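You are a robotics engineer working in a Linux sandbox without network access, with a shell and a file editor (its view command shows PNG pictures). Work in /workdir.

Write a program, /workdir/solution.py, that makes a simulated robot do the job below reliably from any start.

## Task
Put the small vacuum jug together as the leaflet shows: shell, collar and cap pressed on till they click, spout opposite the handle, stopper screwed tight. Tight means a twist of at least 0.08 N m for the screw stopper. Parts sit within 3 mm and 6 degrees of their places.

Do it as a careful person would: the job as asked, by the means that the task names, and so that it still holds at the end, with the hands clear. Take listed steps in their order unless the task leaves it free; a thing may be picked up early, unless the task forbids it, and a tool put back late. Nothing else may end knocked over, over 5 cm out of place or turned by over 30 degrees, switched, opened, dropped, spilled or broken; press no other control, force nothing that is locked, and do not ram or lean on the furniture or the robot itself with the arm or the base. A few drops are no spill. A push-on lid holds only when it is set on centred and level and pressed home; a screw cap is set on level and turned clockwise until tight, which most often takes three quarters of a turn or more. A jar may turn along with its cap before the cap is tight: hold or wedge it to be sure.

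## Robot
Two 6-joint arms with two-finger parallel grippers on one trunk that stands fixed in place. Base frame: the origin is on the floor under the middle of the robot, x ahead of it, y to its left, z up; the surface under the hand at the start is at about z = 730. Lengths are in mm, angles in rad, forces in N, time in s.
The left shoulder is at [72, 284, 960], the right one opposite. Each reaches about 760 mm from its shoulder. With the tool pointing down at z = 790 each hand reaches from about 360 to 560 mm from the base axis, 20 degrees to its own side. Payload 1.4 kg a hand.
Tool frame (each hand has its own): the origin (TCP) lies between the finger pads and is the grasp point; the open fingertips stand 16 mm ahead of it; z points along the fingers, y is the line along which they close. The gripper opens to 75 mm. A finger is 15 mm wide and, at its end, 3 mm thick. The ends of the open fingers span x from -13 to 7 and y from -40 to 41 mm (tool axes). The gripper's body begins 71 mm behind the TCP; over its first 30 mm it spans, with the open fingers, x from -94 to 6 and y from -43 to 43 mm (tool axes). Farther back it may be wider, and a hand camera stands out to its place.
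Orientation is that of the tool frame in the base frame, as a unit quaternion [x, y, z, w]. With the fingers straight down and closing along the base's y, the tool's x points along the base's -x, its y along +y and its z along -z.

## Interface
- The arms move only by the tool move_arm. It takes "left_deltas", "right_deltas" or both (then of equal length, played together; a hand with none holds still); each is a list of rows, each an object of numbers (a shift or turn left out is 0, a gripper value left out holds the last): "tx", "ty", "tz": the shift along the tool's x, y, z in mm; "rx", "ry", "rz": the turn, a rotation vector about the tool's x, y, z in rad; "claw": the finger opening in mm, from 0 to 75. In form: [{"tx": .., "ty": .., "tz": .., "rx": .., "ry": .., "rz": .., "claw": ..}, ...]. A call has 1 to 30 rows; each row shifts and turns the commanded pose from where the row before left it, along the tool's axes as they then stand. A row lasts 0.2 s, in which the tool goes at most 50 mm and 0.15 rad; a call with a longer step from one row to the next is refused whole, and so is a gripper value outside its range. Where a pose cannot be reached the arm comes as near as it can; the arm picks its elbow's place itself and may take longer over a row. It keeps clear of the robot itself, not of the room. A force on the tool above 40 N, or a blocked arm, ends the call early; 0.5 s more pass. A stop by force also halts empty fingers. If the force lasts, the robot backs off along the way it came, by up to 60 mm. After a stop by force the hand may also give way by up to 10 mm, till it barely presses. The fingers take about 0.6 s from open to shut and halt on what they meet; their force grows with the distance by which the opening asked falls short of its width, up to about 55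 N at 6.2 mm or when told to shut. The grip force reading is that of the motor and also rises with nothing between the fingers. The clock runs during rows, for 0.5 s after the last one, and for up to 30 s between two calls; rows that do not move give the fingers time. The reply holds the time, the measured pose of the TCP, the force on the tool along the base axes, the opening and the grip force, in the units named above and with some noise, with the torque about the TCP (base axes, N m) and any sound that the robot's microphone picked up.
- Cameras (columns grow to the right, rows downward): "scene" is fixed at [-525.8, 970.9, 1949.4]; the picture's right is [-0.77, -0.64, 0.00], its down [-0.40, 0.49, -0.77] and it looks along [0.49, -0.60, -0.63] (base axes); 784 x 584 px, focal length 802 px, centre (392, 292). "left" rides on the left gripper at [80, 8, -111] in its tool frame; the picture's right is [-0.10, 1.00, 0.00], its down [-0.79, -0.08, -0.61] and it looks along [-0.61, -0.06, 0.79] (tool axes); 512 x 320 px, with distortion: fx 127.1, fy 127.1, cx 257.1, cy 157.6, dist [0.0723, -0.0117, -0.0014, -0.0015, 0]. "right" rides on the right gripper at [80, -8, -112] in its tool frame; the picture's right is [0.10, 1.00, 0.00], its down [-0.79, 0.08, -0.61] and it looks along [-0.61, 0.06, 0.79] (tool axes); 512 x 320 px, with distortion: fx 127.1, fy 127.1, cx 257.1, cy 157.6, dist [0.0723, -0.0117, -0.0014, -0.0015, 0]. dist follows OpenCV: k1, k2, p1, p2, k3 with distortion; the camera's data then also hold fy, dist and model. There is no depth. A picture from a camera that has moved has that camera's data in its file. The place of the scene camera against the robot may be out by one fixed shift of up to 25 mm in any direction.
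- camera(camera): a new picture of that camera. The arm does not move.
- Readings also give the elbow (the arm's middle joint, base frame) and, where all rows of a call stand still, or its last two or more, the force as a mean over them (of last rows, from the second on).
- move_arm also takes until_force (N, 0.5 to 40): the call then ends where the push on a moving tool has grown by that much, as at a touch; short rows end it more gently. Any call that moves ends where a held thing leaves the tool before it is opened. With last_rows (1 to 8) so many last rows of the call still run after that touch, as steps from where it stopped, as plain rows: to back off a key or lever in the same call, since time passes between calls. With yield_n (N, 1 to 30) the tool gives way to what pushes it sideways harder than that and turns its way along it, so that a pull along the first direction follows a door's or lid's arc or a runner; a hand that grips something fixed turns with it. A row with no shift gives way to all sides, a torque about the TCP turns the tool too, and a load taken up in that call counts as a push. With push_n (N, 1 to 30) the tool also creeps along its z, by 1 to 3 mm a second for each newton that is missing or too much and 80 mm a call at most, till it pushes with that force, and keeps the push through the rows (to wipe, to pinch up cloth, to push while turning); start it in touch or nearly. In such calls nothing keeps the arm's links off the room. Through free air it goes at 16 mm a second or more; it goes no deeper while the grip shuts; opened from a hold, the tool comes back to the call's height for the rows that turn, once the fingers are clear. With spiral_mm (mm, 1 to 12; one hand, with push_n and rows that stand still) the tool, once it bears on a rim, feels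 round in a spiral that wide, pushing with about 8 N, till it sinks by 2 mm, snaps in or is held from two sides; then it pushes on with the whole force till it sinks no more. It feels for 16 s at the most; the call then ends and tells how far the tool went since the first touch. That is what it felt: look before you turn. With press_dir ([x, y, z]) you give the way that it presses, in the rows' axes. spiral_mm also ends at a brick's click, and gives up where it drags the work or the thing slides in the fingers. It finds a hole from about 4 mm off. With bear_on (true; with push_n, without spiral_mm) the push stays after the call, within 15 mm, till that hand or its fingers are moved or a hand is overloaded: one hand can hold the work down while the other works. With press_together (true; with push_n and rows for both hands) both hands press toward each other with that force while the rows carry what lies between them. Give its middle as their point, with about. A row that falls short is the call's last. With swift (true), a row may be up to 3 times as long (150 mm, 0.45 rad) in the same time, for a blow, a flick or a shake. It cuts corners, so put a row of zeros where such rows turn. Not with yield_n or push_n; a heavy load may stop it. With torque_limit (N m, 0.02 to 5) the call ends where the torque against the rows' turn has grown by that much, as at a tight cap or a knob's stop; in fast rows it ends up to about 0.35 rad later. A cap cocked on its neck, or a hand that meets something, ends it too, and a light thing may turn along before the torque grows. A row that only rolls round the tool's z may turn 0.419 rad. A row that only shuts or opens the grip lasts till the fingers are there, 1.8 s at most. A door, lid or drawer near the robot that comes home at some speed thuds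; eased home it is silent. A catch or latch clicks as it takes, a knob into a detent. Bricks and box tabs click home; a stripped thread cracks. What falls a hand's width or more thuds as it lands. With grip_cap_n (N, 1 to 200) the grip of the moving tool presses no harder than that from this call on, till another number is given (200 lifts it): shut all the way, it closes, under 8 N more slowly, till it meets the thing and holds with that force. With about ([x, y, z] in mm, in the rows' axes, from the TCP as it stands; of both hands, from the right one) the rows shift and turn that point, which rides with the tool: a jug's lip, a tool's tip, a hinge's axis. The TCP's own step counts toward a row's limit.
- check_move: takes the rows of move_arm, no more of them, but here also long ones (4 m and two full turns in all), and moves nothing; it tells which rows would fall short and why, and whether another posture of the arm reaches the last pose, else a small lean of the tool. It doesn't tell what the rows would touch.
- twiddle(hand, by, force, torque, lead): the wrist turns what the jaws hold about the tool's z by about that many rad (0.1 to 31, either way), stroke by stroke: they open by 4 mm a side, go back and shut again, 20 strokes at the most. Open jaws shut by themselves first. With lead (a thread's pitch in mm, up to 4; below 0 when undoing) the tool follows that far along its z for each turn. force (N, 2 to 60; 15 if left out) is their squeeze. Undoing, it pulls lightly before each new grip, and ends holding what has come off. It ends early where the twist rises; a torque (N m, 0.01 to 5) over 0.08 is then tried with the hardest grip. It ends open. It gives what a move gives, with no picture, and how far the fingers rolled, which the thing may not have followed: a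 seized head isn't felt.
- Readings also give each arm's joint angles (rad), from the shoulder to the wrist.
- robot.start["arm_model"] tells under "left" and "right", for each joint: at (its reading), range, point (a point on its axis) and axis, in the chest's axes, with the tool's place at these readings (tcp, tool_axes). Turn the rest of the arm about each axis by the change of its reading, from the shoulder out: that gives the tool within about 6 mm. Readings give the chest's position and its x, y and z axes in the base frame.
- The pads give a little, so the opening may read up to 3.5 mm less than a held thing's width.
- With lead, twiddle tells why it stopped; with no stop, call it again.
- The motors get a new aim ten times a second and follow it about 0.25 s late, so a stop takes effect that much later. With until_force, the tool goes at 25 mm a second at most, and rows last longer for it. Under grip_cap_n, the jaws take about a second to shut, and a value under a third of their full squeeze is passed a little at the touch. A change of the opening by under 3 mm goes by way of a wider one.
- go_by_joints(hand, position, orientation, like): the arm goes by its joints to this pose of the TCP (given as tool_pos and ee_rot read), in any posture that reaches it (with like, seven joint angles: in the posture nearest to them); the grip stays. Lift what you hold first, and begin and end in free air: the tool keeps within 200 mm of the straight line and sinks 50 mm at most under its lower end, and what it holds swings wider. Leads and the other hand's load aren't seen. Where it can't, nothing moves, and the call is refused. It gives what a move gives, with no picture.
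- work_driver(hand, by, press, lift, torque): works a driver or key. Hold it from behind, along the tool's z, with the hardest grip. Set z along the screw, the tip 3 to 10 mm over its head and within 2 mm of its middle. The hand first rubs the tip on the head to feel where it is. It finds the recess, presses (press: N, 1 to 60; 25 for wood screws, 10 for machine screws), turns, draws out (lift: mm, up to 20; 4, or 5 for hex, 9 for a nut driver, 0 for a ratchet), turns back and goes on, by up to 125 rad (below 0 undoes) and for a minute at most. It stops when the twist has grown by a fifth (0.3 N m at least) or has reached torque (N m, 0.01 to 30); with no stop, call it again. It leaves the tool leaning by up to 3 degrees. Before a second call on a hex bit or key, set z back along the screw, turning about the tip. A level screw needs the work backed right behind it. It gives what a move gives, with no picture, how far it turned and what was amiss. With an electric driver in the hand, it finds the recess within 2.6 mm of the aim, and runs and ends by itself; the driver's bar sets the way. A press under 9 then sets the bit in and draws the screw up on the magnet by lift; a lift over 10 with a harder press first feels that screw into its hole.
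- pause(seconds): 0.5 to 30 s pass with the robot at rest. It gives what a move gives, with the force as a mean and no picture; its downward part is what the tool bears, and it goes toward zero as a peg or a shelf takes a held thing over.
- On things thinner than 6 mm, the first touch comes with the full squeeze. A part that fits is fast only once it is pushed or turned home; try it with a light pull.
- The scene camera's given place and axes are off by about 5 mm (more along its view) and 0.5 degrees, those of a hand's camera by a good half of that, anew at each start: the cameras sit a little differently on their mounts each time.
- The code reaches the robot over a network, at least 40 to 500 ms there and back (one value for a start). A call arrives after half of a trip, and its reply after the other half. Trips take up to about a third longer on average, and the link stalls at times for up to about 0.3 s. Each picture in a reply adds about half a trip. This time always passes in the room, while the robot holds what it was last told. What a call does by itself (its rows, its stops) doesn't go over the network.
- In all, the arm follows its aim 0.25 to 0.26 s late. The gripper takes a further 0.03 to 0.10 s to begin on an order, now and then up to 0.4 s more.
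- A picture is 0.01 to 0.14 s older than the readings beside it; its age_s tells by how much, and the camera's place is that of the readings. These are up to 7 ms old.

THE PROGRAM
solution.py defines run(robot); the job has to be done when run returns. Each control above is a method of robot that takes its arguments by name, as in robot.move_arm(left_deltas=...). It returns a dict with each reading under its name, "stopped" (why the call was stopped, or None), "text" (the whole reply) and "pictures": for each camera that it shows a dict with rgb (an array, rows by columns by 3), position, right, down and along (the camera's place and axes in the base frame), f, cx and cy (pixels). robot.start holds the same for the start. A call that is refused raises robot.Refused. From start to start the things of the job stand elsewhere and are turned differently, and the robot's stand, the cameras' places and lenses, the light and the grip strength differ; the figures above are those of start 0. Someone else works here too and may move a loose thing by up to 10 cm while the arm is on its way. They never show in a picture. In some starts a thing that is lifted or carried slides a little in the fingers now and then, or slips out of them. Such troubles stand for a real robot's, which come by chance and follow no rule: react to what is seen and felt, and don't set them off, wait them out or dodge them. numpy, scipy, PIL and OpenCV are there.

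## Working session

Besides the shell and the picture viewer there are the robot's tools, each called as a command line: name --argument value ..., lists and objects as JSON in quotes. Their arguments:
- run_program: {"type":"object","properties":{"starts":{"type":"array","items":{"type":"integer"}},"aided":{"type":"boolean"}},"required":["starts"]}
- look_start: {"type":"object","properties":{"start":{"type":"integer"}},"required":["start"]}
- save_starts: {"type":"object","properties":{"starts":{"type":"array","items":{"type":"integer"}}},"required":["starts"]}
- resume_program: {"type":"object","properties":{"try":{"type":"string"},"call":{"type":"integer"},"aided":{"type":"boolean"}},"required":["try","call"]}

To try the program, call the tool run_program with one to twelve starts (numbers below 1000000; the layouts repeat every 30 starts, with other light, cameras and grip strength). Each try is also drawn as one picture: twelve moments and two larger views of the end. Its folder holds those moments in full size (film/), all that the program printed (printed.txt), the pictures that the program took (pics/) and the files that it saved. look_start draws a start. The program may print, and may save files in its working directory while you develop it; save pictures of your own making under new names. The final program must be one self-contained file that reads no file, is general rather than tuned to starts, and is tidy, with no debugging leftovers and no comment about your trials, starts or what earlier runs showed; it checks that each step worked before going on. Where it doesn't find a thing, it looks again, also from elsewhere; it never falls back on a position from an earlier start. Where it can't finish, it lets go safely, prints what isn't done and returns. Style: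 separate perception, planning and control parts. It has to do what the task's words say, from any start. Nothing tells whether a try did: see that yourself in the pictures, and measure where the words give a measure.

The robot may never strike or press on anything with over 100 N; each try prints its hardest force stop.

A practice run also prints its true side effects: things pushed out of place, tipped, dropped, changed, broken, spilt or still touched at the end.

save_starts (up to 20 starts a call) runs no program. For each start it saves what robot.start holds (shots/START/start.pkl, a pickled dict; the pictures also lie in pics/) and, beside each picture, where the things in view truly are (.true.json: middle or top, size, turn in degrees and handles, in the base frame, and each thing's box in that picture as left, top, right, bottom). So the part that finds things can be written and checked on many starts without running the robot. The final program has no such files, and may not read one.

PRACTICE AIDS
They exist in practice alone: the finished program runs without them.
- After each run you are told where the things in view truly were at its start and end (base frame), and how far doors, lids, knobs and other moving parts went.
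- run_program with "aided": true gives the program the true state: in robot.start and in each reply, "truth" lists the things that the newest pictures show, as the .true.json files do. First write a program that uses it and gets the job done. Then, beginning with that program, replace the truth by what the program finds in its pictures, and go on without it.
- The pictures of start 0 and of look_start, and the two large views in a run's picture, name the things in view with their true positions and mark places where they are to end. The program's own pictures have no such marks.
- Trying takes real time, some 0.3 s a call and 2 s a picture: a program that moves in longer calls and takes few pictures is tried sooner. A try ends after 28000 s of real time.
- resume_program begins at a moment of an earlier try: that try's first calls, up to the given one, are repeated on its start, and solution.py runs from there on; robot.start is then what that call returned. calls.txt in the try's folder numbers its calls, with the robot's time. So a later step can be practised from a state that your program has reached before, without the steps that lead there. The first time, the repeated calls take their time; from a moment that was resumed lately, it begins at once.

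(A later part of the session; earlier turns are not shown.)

```bash
cd /workdir; ls; wc -l src/*.py *.py
```

```text
__pycache__
an1.py
an10.py
an2.py
an3.py
an4.py
an5.py
an6.py
an7.py
an8.py
an9.py
build.py
devlib.py
dj.py
dv.py
ex.py
exs.py
geo.py
harness.py
pics
plot.py
pri.py
rep.sh
replay.py
rp
runs
shots
solution.py
src
start0
t1.py
t10.py
t11.py
t12.py
t13.py
t14.py
t15.py
t16.py
t17.py
t18.py
t19.py
t2.py
t3.py
t4.py
t5.py
t6.py
t7.py
t8.py
t9.py
v
   376 src/a_model.py
   242 src/b_world.py
   207 src/c_fit.py
   369 src/e_plan.py
   215 src/f_control.py
   337 src/g_job.py
    18 an1.py
    10 an10.py
    38 an2.py
    50 an3.py
    11 an4.py
    13 an5.py
    62 an6.py
    16 an7.py
    24 an8.py
     6 an9.py
     9 build.py
    29 devlib.py
   106 dj.py
    55 dv.py
   160 ex.py
    13 exs.py
   177 geo.py
    18 harness.py
    10 plot.py
    14 pri.py
    16 replay.py
    11 solution.py
    27 t1.py
    15 t10.py
    10 t11.py
    18 t12.py
    11 t13.py
    15 t14.py
    20 t15.py
    19 t16.py
    15 t17.py
    15 t18.py
    21 t19.py
    11 t2.py
    11 t3.py
    10 t4.py
    27 t5.py
    11 t6.py
    15 t7.py
    14 t8.py
    36 t9.py
  2933 total
```

```bash
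cd /workdir; cat src/a_model.py src/b_world.py
```

```text
"""Assembles the small vacuum jug with two soft, uncalibrated arms.

Model:      shapes of the parts and of the robot, and the arms' kinematics.
Perception: finds the parts and fits their outlines in the pictures; one filter holds
            the parts' poses together with the errors of the arms and cameras.
Planning:   chooses grips, the place of the jug, viewpoints and free paths.
Control:    moves the arms against their friction, and grips, sets on and presses.
Job:        the leaflet's steps, each checked before the next one begins.

Lengths are in mm, angles in rad. "World" is the base frame with the table top at TABLE.
"""
import functools
import itertools
from typing import NamedTuple

import cv2
import numpy as np
from scipy.spatial import ConvexHull
from scipy.spatial.distance import cdist
from scipy.spatial.transform import Rotation

# ======================================================================================
# Model
# ======================================================================================

TABLE = 730.0
HANDS = ("left", "right")
OTHER = {"left": "right", "right": "left"}
UP = np.array([0.0, 0.0, 1.0])
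DEG = np.pi / 180
OPEN = 75.0


def unit(v):
    return v / np.maximum(np.linalg.norm(v, axis=-1, keepdims=True), 1e-9)


def wrap(angle):
    return (angle + np.pi) % (2 * np.pi) - np.pi


def skew(v):
    return np.array([[0, -v[2], v[1]], [v[2], 0, -v[0]], [-v[1], v[0], 0.0]])


def rot(vector):
    angle = np.linalg.norm(vector)
    k = skew(np.asarray(vector) / max(angle, 1e-12))
    return np.eye(3) + np.sin(angle) * k + (1 - np.cos(angle)) * k @ k


def rotvec(matrix):
    return Rotation.from_matrix(matrix).as_rotvec()


def nearest_rotation(matrix):
    u, _, v = np.linalg.svd(np.array(matrix, float))
    return u @ v


def heading(v):
    return np.arctan2(v[1], v[0])


class Pose:
    """A rigid placement: position p and rotation matrix R."""

    def __init__(self, p=(0, 0, 0), R=np.eye(3)):
        self.p, self.R = np.array(p, float), np.array(R, float)

    def __matmul__(self, other):
        return Pose(self.apply(other.p), self.R @ other.R)

    def inv(self):
        return Pose(-self.R.T @ self.p, self.R.T)

    def apply(self, points):
        return np.asarray(points) @ self.R.T + self.p

    def local(self, points):
        return (np.asarray(points) - self.p) @ self.R

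    def shifted(self, shift):
        return Pose(self.p + shift, self.R)

    @property
    def yaw(self):
        return heading(self.R[:, 0])

    @property
    def tilt(self):
        return np.arccos(np.clip(self.R[2, 2], -1, 1))


def standing(xy, yaw=0.0, height=0.0):
    """An upright pose on the table, or `height` above it."""
    return Pose([xy[0], xy[1], TABLE + height], rot(UP * yaw))


def crosses(profile, points, eye):
    """Whether the lines from the points to the eye meet the surface swept by a profile."""
    a, d = profile, np.roll(profile, -1, 0) - profile
    nr, nz = np.where(np.abs(d[:, 1]) < 1e-3, 1e-3, d[:, 1]), -d[:, 0]
    ray = unit(eye - points)
    u = nr * a[:, 0] + nz * (a[:, 1] - points[:, 2:])
    v = -nz * ray[:, 2:]
    qa = nr ** 2 * (ray[:, :2] ** 2).sum(1)[:, None] - v * v
    qb = nr ** 2 * (ray[:, :2] * points[:, :2]).sum(1)[:, None] - u * v
    qc = nr ** 2 * (points[:, :2] ** 2).sum(1)[:, None] - u * u
    disc = qb * qb - qa * qc
    hit = np.zeros(len(points), bool)
    for sign in (-1, 1):
        t = (-qb + sign * np.sqrt(np.maximum(disc, 0))) / np.where(qa == 0, 1e-12, qa)
        r, z = (u + t * v) / nr, points[:, 2:] + t * ray[:, 2:]
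        s = ((r - a[:, 0]) * d[:, 0] + (z - a[:, 1]) * d[:, 1]) / (d * d).sum(1)
        hit |= ((disc > 0) & (t > 0) & (r > 0) & (s >= 0) & (s <= 1)).any(1)
    return hit


RIM, FLANK, LUG, CREASE = 0, 50, 100, 150


class Shape:
    """A solid of revolution about z, standing on z = 0, perhaps with a lug (handle or spout) toward +x.

    The profile runs anticlockwise through corners (radius, height, edge, crease); the last two
    say how well that rim shows where it is the part's edge, and where it lies within the part.
    A lug is a bent tube through points (x, z, radius); a spout also has the corners of its beak.
    """

    def __init__(self, colour, profile, tube=(), beak=()):
        corners = np.array(profile, float)
        self.colour, self.profile, self.weights = colour, corners[:, :2], corners[:, 2:]
        self.radius, self.height = self.profile.max(0)
        self.steps = np.roll(self.profile, -1, 0) - self.profile
        self.normals = unit(np.stack([self.steps[:, 1], -self.steps[:, 0]], 1))
        self.tube = np.array(tube, float).reshape(-1, 3)
        self.beak = np.array([(x, side * y, z) for x, y, z in beak for side in (-1, 1)], float)
        outer = self.profile[:np.argmax(self.profile[:, 1]) + 1]
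        outer = outer[outer[:, 0] > 0]
        self.outer = np.vstack([[0, 0], outer, [0, self.height]])
        self.cover = np.vstack([[0, -1], outer + [1.5, 0], [0, self.height + 1]])
        self.cover[1, 1] -= 1
        self.cover[-2, 1] += 1
        self.bound = np.hypot(max([self.radius] + list(self.tube[:, 0] + self.tube[:, 2])), self.height / 2)
        self.lug_balls = np.zeros((0, 4))
        for a, b in zip(self.tube, self.tube[1:]):
            x, z, r = np.linspace(a, b, 2 + int(np.linalg.norm(b - a) / 5)).T
            self.lug_balls = np.vstack([self.lug_balls, np.stack([x, 0 * x, z, r], 1)])

    def body_outline(self, eye, spacing):
        """Visible outline as seen from `eye`: points, tangents, outward directions, weights, ids."""
        rho, toward = np.hypot(eye[0], eye[1]), heading(eye)
        found = []
        for k, (r, z) in enumerate(self.profile):
            (nr, nz), step = self.normals[k], self.steps[k]
            if self.weights[k].any():
                a = toward + np.linspace(0, 2 * np.pi, max(12, int(2 * np.pi * r / spacing)), endpoint=False)
                radial = np.stack([np.cos(a), np.sin(a), 0 * a], 1)
                out = unit(self.normals[k - 1] + self.normals[k])
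                faces = [n[0] * (rho * np.cos(a - toward) - r) + n[1] * (eye[2] - z) > 0
                         for n in (self.normals[k - 1], self.normals[k])]
                edge_on = faces[0] != faces[1]
                found.append((r * radial + z * UP, np.cross(UP, radial), out[0] * radial + out[1] * UP,
                              np.where(edge_on, *self.weights[k]), np.where(edge_on, RIM, CREASE) + k))
            cosine = (nr * r + nz * (z - eye[2])) / (nr * rho) if nr > 0.2 and rho > 1 else 2
            count = int(np.linalg.norm(step) / spacing)
            if abs(cosine) < 1 and count > 2:
                along = self.profile[k] + step * ((np.arange(count) + 0.5) / count)[:, None]
                for a in toward + np.array([-1, 1]) * np.arccos(cosine):
                    plane = np.array([[np.cos(a), np.sin(a), 0], UP])
                    found.append((along @ plane, np.tile(unit(step) @ plane, (count, 1)),
                                  np.tile(self.normals[k] @ plane, (count, 1)),
                                  np.full(count, 0.9), np.full(count, FLANK + k)))
        points, _, outward, weights, _ = columns = [np.concatenate(f) for f in zip(*found)]
        seen = ((weights > 0) & ~crosses(self.profile, points + 0.3 * outward, eye)
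                & ~behind_balls(self.lug_balls + [0, 0, 0, 2], points + 25 * unit(points - eye), eye))
        return [column[seen] for column in columns]

    def lug_outline(self, eye, spacing):
        """The same for the handle or the spout, where it stands out from the body."""
        edges = []
        if len(self.beak):
            middle = self.beak.mean(0)
            across = np.linalg.svd((middle - eye)[None])[2][1:]
            ring = self.beak[ConvexHull(unit(self.beak - eye) @ across.T).vertices]
            for a, b in zip(ring, np.roll(ring, -1, 0)):
                out = unit(np.cross(b - a, a - eye))
                edges.append((a, b, out * np.sign(out @ (a - middle))))
        else:
            spine = self.tube[:, [0, 0, 1]] * [1, 0, 1]
            for a, b, r in zip(spine, spine[1:], self.tube[:, 2]):
                out = unit(np.cross(b - a, a - eye))
                edges += [(a + side * r * out, b + side * r * out, side * out) for side in (-1, 1)]
        found = []
        for a, b, out in edges:
            count = 1 + int(np.linalg.norm(np.cross(b - a, unit(a - eye))) / spacing)
            found.append((a + (b - a) * ((np.arange(count) + 0.5) / count)[:, None], np.tile(unit(b - a), (count, 1)),
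                          np.tile(out, (count, 1)), np.full(count, 0.7), np.full(count, LUG)))
        columns = [np.concatenate(f) for f in zip(*found)]
        behind = 200 if self.colour == "black" else 0
        seen = ~crosses(self.cover, columns[0] + behind * unit(columns[0] - eye), eye)
        return [column[seen] for column in columns]

    def hides(self, points, eye):
        return crosses(self.cover, points, eye) | behind_balls(self.lug_balls + [0, 0, 0, 2], points, eye)

    def distance(self, points):
        """Distance of points from the filled shape, negative inside."""
        rz = np.stack([np.hypot(points[:, 0], points[:, 1]), points[:, 2]], 1)
        a, d = self.outer[:-1], np.diff(self.outer, axis=0)
        s = np.clip(((rz[:, None] - a) * d).sum(2) / (d * d).sum(1), 0, 1)
        gap = np.linalg.norm(rz[:, None] - a - s[..., None] * d, axis=2).min(1)
        inside = rz[:, 0] < np.interp(rz[:, 1], self.outer[1:-1, 1], self.outer[1:-1, 0], 0, 0)
        gap = np.where(inside, -gap, gap)
        if len(self.lug_balls):
            reach = np.linalg.norm(points[:, None] - self.lug_balls[:, :3], axis=2) - self.lug_balls[:, 3]
            gap = np.minimum(gap, reach.min(1))
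        return gap

    def balls(self):
        """Small balls (x, y, z, radius) over the shape's outside."""
        a = np.linspace(0, 2 * np.pi, 10, endpoint=False)
        rings = [np.stack([(r - 3) * np.cos(a), (r - 3) * np.sin(a), 0 * a + np.clip(z, 3, self.height - 3),
                           0 * a + 3], 1) for r, z in self.outer[1:-1]]
        return np.vstack(rings + [self.lug_balls[::2]])


def behind_balls(balls, points, eye):
    """Whether any ball (x, y, z, radius) lies between a point and the eye."""
    if not len(balls) or not len(points):
        return np.zeros(len(points), bool)
    ray, centres = points - eye, balls[:, :3] - eye
    length = np.linalg.norm(ray, axis=1)[:, None]
    along = ray @ centres.T / length
    miss = (centres ** 2).sum(1) - along ** 2
    return ((miss < balls[:, 3] ** 2) & (along > 0) & (along < length)).any(1)


SHAPES = {
    "foot": Shape("black", [
        (0, 0, 0, 0), (54, 0, 1, 1), (54, 12, 1, 0.5), (49, 12, 0, 0), (49, 19, 0, 0), (47.6, 22.8, 0.7, 0),
        (46, 23, 0.4, 0.7), (46, 12, 0, 0), (31, 12, 0, 0), (31, 19, 0.2, 0), (28, 19, 0.1, 0.2),
        (28, 12, 0, 0), (0, 12, 0, 0)]),
    "buffer": Shape("red", [
        (20.6, 0, 0.5, 0), (27, 0.3, 1, 0.8), (27, 15.6, 1, 0.4), (20.6, 16, 0.6, 0.8)]),
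    "liner": Shape("metal", [
        (0, 0, 0, 0), (19, 0, 0.5, 0), (19, 10, 0, 0), (32, 13, 0, 0), (40, 22, 0.8, 0), (40, 90.4, 0.8, 0),
        (21.2, 118.3, 0.3, 0.2), (21, 150, 0.9, 0.4), (17.3, 150, 0.7, 0.8), (17.3, 100, 0, 0), (0, 100, 0, 0)]),
    "shell": Shape("metal", [
        (50.5, 0, 0, 0), (53.5, 0, 1, 0.7), (47.8, 96.4, 0.9, 0), (28, 131, 0, 0), (29.6, 131.5, 0.6, 0.3),
        (29.6, 133.5, 0.8, 0.4), (25.8, 134, 0, 0), (25.8, 148, 0.9, 0.5), (22.5, 148, 0.9, 0.6),
        (22.5, 130, 0.2, 0), (45, 96, 0, 0)],
        [(53, 96, 6), (80, 94, 6), (91, 84, 6), (91, 45, 6), (82, 34, 6), (56, 32, 6)]),
    "seal": Shape("white", [
        (22, 0, 0.4, 0), (25.4, 0, 0.7, 0.8), (25.5, 10, 1, 1), (17, 10, 1, 1), (17.2, 6, 0.7, 0), (22, 6, 0, 0)]),
    "collar": Shape("black", [
        (27, 0, 0, 0), (29.5, 0, 1, 0.6), (29.6, 41, 1, 0.6), (22.5, 41, 0.4, 0.6), (22.5, 29, 0, 0),
        (17.3, 29, 0.5, 0.5), (17.3, 20, 0, 0), (27, 20, 0, 0)],
        [(29, 32, 8), (43, 38, 3)], [(27.5, 10.5, 41), (46, 3, 40.3), (29, 5, 19)]),
    "infuser": Shape("metal", [
        (0, 0, 0, 0), (15.7, 0, 0.8, 0.3), (15.8, 54, 0, 0), (20.4, 54, 0.7, 0.4), (20.5, 56, 0.7, 0.6),
        (16, 56, 0, 0), (16, 80, 0.7, 0.2), (13.3, 80, 0.9, 0.8), (13.3, 2, 0, 0), (0, 2, 0, 0)]),
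    "stopper": Shape("black", [
        (0, 0, 0, 0), (21, 0, 0.7, 0.2), (21, 8, 0, 0), (27, 8, 0.9, 0.9), (27, 25.5, 0.8, 0),
        (25.8, 27, 1, 0.4), (0, 27, 0, 0)]),
    "cap": Shape("metal", [
        (0, 0, 0, 0), (30, 0, 0.8, 0.6), (30, 10.8, 1, 0.8), (20, 15, 0.7, 0.4), (0, 15, 0, 0)]),
}


class Part(NamedTuple):
    """How a part is held and where it belongs."""

    width: float        # between the fingers
    tip: float          # height of the fingertips above its bottom
    weight: float       # N
    on: str = None      # the part that bears it
    seat: float = 0     # height of its bottom above that part's bottom
    gates: tuple = ()   # narrow places on the way down: (its own height, other part, that part's height)
    clicks: bool = False


PARTS = {
    "foot": Part(62, 14, 0.6),
    "buffer": Part(54, 9.5, 0.15, "foot", 12, ((0, "foot", 19),)),
    "liner": Part(42, 126, 1.5, "buffer", 4, ((0, "buffer", 16),)),
    "shell": Part(52, 138.5, 2.0, "foot", 12, ((130, "liner", 150), (0, "foot", 23)), True),
    "seal": Part(51, 2.5, 0.1, "liner", 144, ((0, "liner", 150),)),
    "collar": Part(59, 22, 0.3, "shell", 134, ((0, "seal", 10), (0, "shell", 148)), True),
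    "infuser": Part(32, 69, 0.2, "collar", -25, ((0, "collar", 29),)),
    "stopper": Part(54, 13, 0.3, "collar", 33, ((0, "infuser", 80),)),
    "cap": Part(60, 2.5, 0.2, "stopper", 17.2, ((0, "stopper", 27),), True),
}


class Kinematics:
    """Forward and inverse kinematics of one arm, from the robot's own description."""

    JOINTS = [0, 1, 3, 4, 5, 6]

    def __init__(self, model, chest):
        self.at = np.array(model["at"])[self.JOINTS]
        self.limits = np.array(model["range"])[self.JOINTS]
        self.points = np.array(model["point"])[self.JOINTS] + chest
        self.axes = unit(np.array(model["axis"])[self.JOINTS])
        self.tool = Pose(np.array(model["tcp"]) + chest, nearest_rotation(np.array(model["tool_axes"]).T))
        self.square = np.array([0, 0, 1, 1, 1, 0]) * np.pi / 2
        tool, points, axes = self.chain(self.square)
        wrist = points[5] + axes[5] * ((points[4] - points[5]) @ axes[5])
        self.base, self.wrist, self.square_turn = points[0], tool.local(wrist), tool.R
        self.signs = np.round(axes[range(6), [2, 1, 1, 1, 0, 2]])
        self.links = [complex(v[2], v[0]) for v in np.diff(np.vstack([points[:4], wrist]), axis=0)]
        straight = self.square[2] + np.angle(self.links[1] / self.links[2])
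        self.limits[2, 0] = straight + 5 * DEG

    def chain(self, q):
        """The tool's pose, and a point on each joint's axis with that axis."""
        turns = Rotation.from_rotvec(self.axes * (q - self.at)[:, None]).as_matrix()
        R, p, points, axes = np.eye(3), np.zeros(3), [], []
        for point, axis, turn in zip(self.points, self.axes, turns):
            points.append(R @ point + p)
            axes.append(R @ axis)
            R = R @ turn
            p = points[-1] - R @ point
        return Pose(p, R) @ self.tool, np.array(points), np.array(axes)

    def forward(self, q):
        return self.chain(q)[0]

    def inverse(self, tool):
        """Joint angles with the elbow up, or None out of reach; limits are not checked."""
        w = tool.apply(self.wrist) - self.base
        swing = heading(w)
        m = rot(-swing * UP) @ tool.R @ self.square_turn.T
        pitch, lean, spin = np.arctan2(m[0, 2], m[2, 2]), -np.arcsin(np.clip(m[1, 2], -1, 1)), np.arctan2(m[1, 0], m[1, 1])
        target = complex(w[2], np.hypot(w[0], w[1])) - self.links[0] - self.links[3] * np.exp(1j * pitch)
        a, b, d = abs(self.links[1]), abs(self.links[2]), abs(target)
        if not abs(a - b) < d < a + b:
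            return None
        upper = np.angle(target) - np.arccos((a * a + d * d - b * b) / (2 * a * d))
        shoulder = upper - np.angle(self.links[1])
        fore = np.angle((target - a * np.exp(1j * upper)) / self.links[2])
        return self.square + self.signs * np.array([swing, shoulder, fore - shoulder, wrap(pitch - fore), lean, spin])

    def slack(self, q):
        """How far the nearest joint is from its end."""
        return min((q - self.limits[:, 0]).min(), (self.limits[:, 1] - q).min())


def row_of_balls(a, b, count):
    return np.linspace(np.array(a, float), np.array(b, float), count)


def gripper_balls(gap):
    """Balls (x, y, z, radius) in the tool frame that fill the gripper; the fingers come first."""
    finger = np.vstack([row_of_balls((4, 2, 13, 3), (2, 5, -20, 5), 7), row_of_balls((-6, 2, 13, 3), (-28, 5, -15, 5), 7),
                        row_of_balls((-4, 8, -15, 8), (-8, 17, -58, 15), 4), row_of_balls((-36, 7, -28, 7), (-88, 8, -62, 8), 6),
                        row_of_balls((-24, 12, -35, 12), (-45, 16, -58, 14), 3)]) + [0, gap / 2, 0, 0]
    body = [(x, y, -84, 20) for x in (-12, -44, -76) for y in (-30, 0, 30)]
    return np.vstack([finger, finger * [1, -1, 1, 1], body, row_of_balls((-44, 0, -115, 34), (-44, 0, -175, 36), 3),
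                      row_of_balls((0, 0, -125, 12), (55, 0, -122, 12), 4), [(86, 0, -118, 24)]])


def link_balls(points):
    """Balls along the upper arm, the forearm and the wrist, from the points on the joints' axes."""
    ends = [np.append(points[i], r) for i, r in ((1, 50), (2, 50), (3, 42), (4, 42))]
    return np.vstack([row_of_balls(a, b, n) for a, b, n in zip(ends, ends[1:], (5, 6, 2))])


FINGER_BALLS, LINK_BALLS = 54, 13


def placed(pose, balls):
    return np.column_stack([pose.apply(balls[:, :3]), balls[:, 3]])


# ======================================================================================
# Perception
# ======================================================================================

class Picture:
    """One camera picture with its lens, and the pose that the robot gave for it."""

    def __init__(self, camera, data):
        self.camera, self.rgb = camera, np.asarray(data["rgb"])
        self.given = Pose(data["position"], nearest_rotation(np.array([data["right"], data["down"], data["along"]]).T))
        self.focal = np.array([data["f"], data.get("fy", data["f"])], float)
        self.centre = np.array([data["cx"], data["cy"]], float)
        self.dist = np.array(data.get("dist", np.zeros(5)), float)
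        self.size = np.array(self.rgb.shape[1::-1])
        self.smooth = cv2.GaussianBlur(self.rgb.astype(np.float32), (0, 0), 0.6)
        self.light = cv2.GaussianBlur((self.rgb.astype(np.float32) / 255) ** 2.2, (0, 0), 0.6)
        self.edges = edge_maps(self)
        self.joints, self.gaps = {}, {}

    def project(self, local):
        """Pixels of points given in the camera's frame."""
        depth = np.maximum(local[..., 2], 1e-3)
        x, y = local[..., 0] / depth, local[..., 1] / depth
        k1, k2, p1, p2, k3 = self.dist
        r2 = np.minimum(x * x + y * y, 5.0)
        gain = 1 + r2 * (k1 + r2 * (k2 + r2 * k3))
        return np.stack([x * gain + 2 * p1 * x * y + p2 * (r2 + 2 * x * x),
                         y * gain + p1 * (r2 + 2 * y * y) + 2 * p2 * x * y], -1) * self.focal + self.centre

    def shows(self, local, border=4):
        pixels = self.project(local)
        return (((pixels >= border) & (pixels < self.size - 1 - border)).all(-1)
                & (local[..., 2] > 0.47 * np.linalg.norm(local, axis=-1)))

    def light_at(self, pixels):
        return cv2.remap(self.light, pixels.astype(np.float32), None, cv2.INTER_CUBIC,
                         borderMode=cv2.BORDER_REPLICATE)


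class Joints:
    """An arm's joint readings, with the side of its play on which each gear lies."""

    def __init__(self, q, before=None):
        self.q = q
        self.play = np.zeros(6) if before is None else np.clip(before.play + (q - before.q) / (0.25 * DEG), -1, 1)


LUG_TURNS = np.arange(120) * 3 * DEG


class World:
    """Kalman filter over the errors of the arms and cameras and the poses of the parts.

    A part's pose is held relative to its parent: the table (None), a hand or another part.
    Every frame is returned with the 6 x n matrix that maps the state's errors to its twist.
    """

    ARM_ERRORS = {  # name: (means, standard deviations)
        "zero": (0, np.array([1, 2, 2.5, 4, 3, 3]) * DEG),
        "sag": (np.array([0, 0.04, 0.03, 0.5, 0.55, 0]) * DEG, np.array([0, 0.05, 0.15, 0.3, 0.25, 0]) * DEG),
        "play": (np.array([-0.11, -0.04, -0.02, -0.04, -0.09, -0.06]) * DEG, np.full(6, 0.04 * DEG)),
        "stray": (0, np.array([0.05, 0.05, 0.07, 0.1, 0.1, 0.1]) * DEG),
        "stand": (0, np.array([18, 18, 12, 1.5 * DEG, 1.5 * DEG, 0.1 * DEG])),
        "mount": (0, np.array([3, 2, 3, 0.3 * DEG, 0.3 * DEG, 0.3 * DEG])),
    }
    SCENE_ERROR = np.array([14, 14, 14, 0.5 * DEG, 0.5 * DEG, 0.5 * DEG])

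    def __init__(self, start):
        names = [(h, k) for h in HANDS for k in self.ARM_ERRORS] + ["scene"] + list(SHAPES)
        self.slot = {name: slice(6 * i, 6 * i + 6) for i, name in enumerate(names)}
        self.x, spread = np.zeros(6 * len(names)), np.zeros(6 * len(names))
        for hand, (kind, (mean, deviation)) in itertools.product(HANDS, self.ARM_ERRORS.items()):
            self.x[self.slot[hand, kind]], spread[self.slot[hand, kind]] = mean, deviation
        spread[self.slot["scene"]] = self.SCENE_ERROR
        self.P = np.diag(spread ** 2)
        self.kin = {h: Kinematics(start["arm_model"][h], np.array(start["chest position"])) for h in HANDS}
        self.lens = {h: Picture(h, start["pictures"][h]) for h in HANDS}
        self.mount = {h: self.kin[h].tool.inv() @ self.lens[h].given for h in HANDS}
        self.joints = {h: Joints(self.kin[h].at) for h in HANDS}
        self.gaps = {h: start[h + "_finger_gap"] for h in HANDS}
        self.parent, self.base, self.known, self.votes = {}, {}, np.zeros((0, 2)), {}

    # ---- arms

    def note_tool(self, hand, read):
        """Takes in a reading of the tool's pose; the stray errors change as the joints turn."""
        q, before = self.kin[hand].inverse(read), self.joints[hand]
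        if q is None:
            return
        self.joints[hand] = Joints(q, before)
        s = self.slot[hand, "stray"]
        kept = np.exp(-np.abs(q - before.q) / (15 * DEG) - 0.01)
        self.x[s] *= kept
        self.P[s] *= kept[:, None]
        self.P[:, s] *= kept
        self.P[s, s] += np.diag((1 - kept ** 2) * self.ARM_ERRORS["stray"][1] ** 2)

    def weight_torques(self, hand, q):
        """Rough torques (N m) of the arm's own weight on its joints."""
        tool, points, axes = self.kin[hand].chain(q)
        centres = np.array([points[0], (points[1] + points[2]) / 2, (points[2] + points[3]) / 2,
                            points[4], points[5], tool.apply([-44, 0, -100])])
        weights = np.array([0, 15, 10, 4.5, 4, 7])
        moments = np.cumsum((centres * weights[:, None])[::-1], 0)[::-1] - points * np.cumsum(weights[::-1])[::-1, None]
        return (moments[:, 0] * axes[:, 1] - moments[:, 1] * axes[:, 0]) / 1000

    def joint_errors(self, hand, joints):
        factors = {"zero": np.ones(6), "sag": self.weight_torques(hand, joints.q), "play": joints.play, "stray": np.ones(6)}
        return sum(self.x[self.slot[hand, k]] * f for k, f in factors.items()), factors

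    def stand(self, hand):
        error, base = self.x[self.slot[hand, "stand"]], self.kin[hand].base
        return Pose(base + error[:3], rot(error[3:])) @ Pose(-base)

    def true_chain(self, hand, joints):
        tool, points, axes = self.kin[hand].chain(joints.q + self.joint_errors(hand, joints)[0])
        stand = self.stand(hand)
        return stand @ tool, stand.apply(points), axes @ stand.R.T

    def tool(self, hand, joints=None):
        return self.true_chain(hand, joints or self.joints[hand])[0]

    def reading_for(self, hand, tool):
        """The joint readings at which the tool truly has this pose, or None."""
        q = self.kin[hand].inverse(self.stand(hand).inv() @ tool)
        if q is None:
            return None
        joints = Joints(q - self.x[self.slot[hand, "zero"]])
        joints.play = self.joints[hand].play
        return q - self.joint_errors(hand, joints)[0]

    def arm_balls(self, hand, joints=None, gap=None, seen_from_hand=False):
        tool, points, _ = self.true_chain(hand, joints or self.joints[hand])
        gripper = placed(tool, gripper_balls(self.gaps[hand] if gap is None else gap))
        return np.vstack([gripper[:-5] if seen_from_hand else gripper, link_balls(points)])

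    # ---- frames

    def frame(self, name, joints):
        """World pose and twist matrix of the table (None), a hand or a part."""
        G = np.zeros((6, len(self.x)))
        if name is None:
            return Pose(), G
        if name in HANDS:
            tool, points, axes = self.true_chain(name, joints[name])
            twists = np.vstack([np.cross(axes, tool.p - points).T, axes.T])
            for kind, factor in self.joint_errors(name, joints[name])[1].items():
                G[:, self.slot[name, kind]] = twists * factor
            G[:, self.slot[name, "stand"]] = carry_twist(tool.p - points[0])
            return tool, G
        return self.child(*self.frame(self.parent[name], joints), self.base[name], self.slot[name])

    def child(self, parent, G, base, slot):
        error = self.x[slot]
        pose = parent @ Pose(base.p + error[:3], rot(error[3:]) @ base.R)
        G = carry_twist(pose.p - parent.p) @ G
        G[:, slot] += np.kron(np.eye(2), parent.R)
        return pose, G

    def camera_frame(self, picture):
        if picture.camera == "scene":
            return self.child(*self.frame(None, None), picture.given, self.slot["scene"])
        hand = picture.camera
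        return self.child(*self.frame(hand, picture.joints), self.mount[hand], self.slot[hand, "mount"])

    def stamp(self, picture):
        """Notes in a new picture how the arms stand."""
        if picture.camera in HANDS:
            self.note_tool(picture.camera, picture.given @ self.mount[picture.camera].inv())
        picture.joints, picture.gaps = dict(self.joints), dict(self.gaps)
        return picture

    # ---- parts

    def pose(self, name):
        return self.frame(name, self.joints)[0]

    def relative(self, name, other):
        return self.pose(other).inv() @ self.pose(name)

    def root(self, name):
        """The hand that carries the part, or None if it rests on the table or on what does."""
        while name in self.parent:
            name = self.parent[name]
        return name

    def jug(self):
        """The foot and the parts that have been set on it."""
        return [name for name in self.parent if name == "foot" or self.parent[name] in PARTS]

    def put(self, name, parent, pose, spread):
        """Starts a part's estimate anew, at a world pose; the spread is in the parent's axes."""
        base = self.pose(parent).inv() @ pose
        s = self.slot[name]
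        self.parent[name], self.base[name] = parent, base
        self.x[s], self.P[s], self.P[:, s] = 0, 0, 0
        self.P[s, s] = np.diag(np.square(spread))

    def put_on_table(self, name, xy, spread, yaw=None):
        self.put(name, None, standing(xy, yaw or 0), [spread, spread, 0.2, 0.1 * DEG, 0.1 * DEG, 3 * DEG])
        self.known = np.vstack([self.known, xy[:2]])
        if yaw is None and len(SHAPES[name].tube):
            self.votes[name] = np.zeros(len(LUG_TURNS))

    def lug_found(self, name):
        return len(SHAPES[name].tube) > 0 and name not in self.votes

    def vote(self, name, votes):
        """Turns a part to where the pictures have shown its lug; once that is clear, the filter follows it."""
        total = self.votes[name] + votes
        best = total.argmax()
        self.base[name] = self.base[name] @ Pose(R=rot(UP * LUG_TURNS[best]))
        total = self.votes[name] = np.roll(total, -best)
        if total[0] > max(total[np.abs(wrap(LUG_TURNS)) > 20 * DEG].max(), 0) + 8:
            del self.votes[name]

    def loosen(self, name, spread, about=None):
        """Allows for a shift of the part, and for a turn about a point in its parent's frame."""
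        s = self.slot[name]
        C = np.eye(6) if about is None else carry_twist(self.base[name].p - about)
        self.P[s, s] += C @ np.diag(np.square(spread)) @ C.T

    def forget(self, name):
        self.parent.pop(name, None)

    def update(self, evidence, rounds=4):
        """Iterated filter step. evidence(round) gives, at the present state, information and pull."""
        prior, eye = self.x.copy(), np.eye(len(self.x))
        for turn in range(rounds):
            information, pull = evidence(turn)
            gain = np.linalg.solve(eye + self.P @ information, self.P)
            self.x = prior + gain @ (pull + information @ (self.x - prior))
        self.P = (gain + gain.T) / 2


def carry_twist(shift):
    """Moves the reference point of a twist (shift, turn) by `shift`."""
    matrix = np.eye(6)
    matrix[:3, 3:] = -skew(shift)
    return matrix
```

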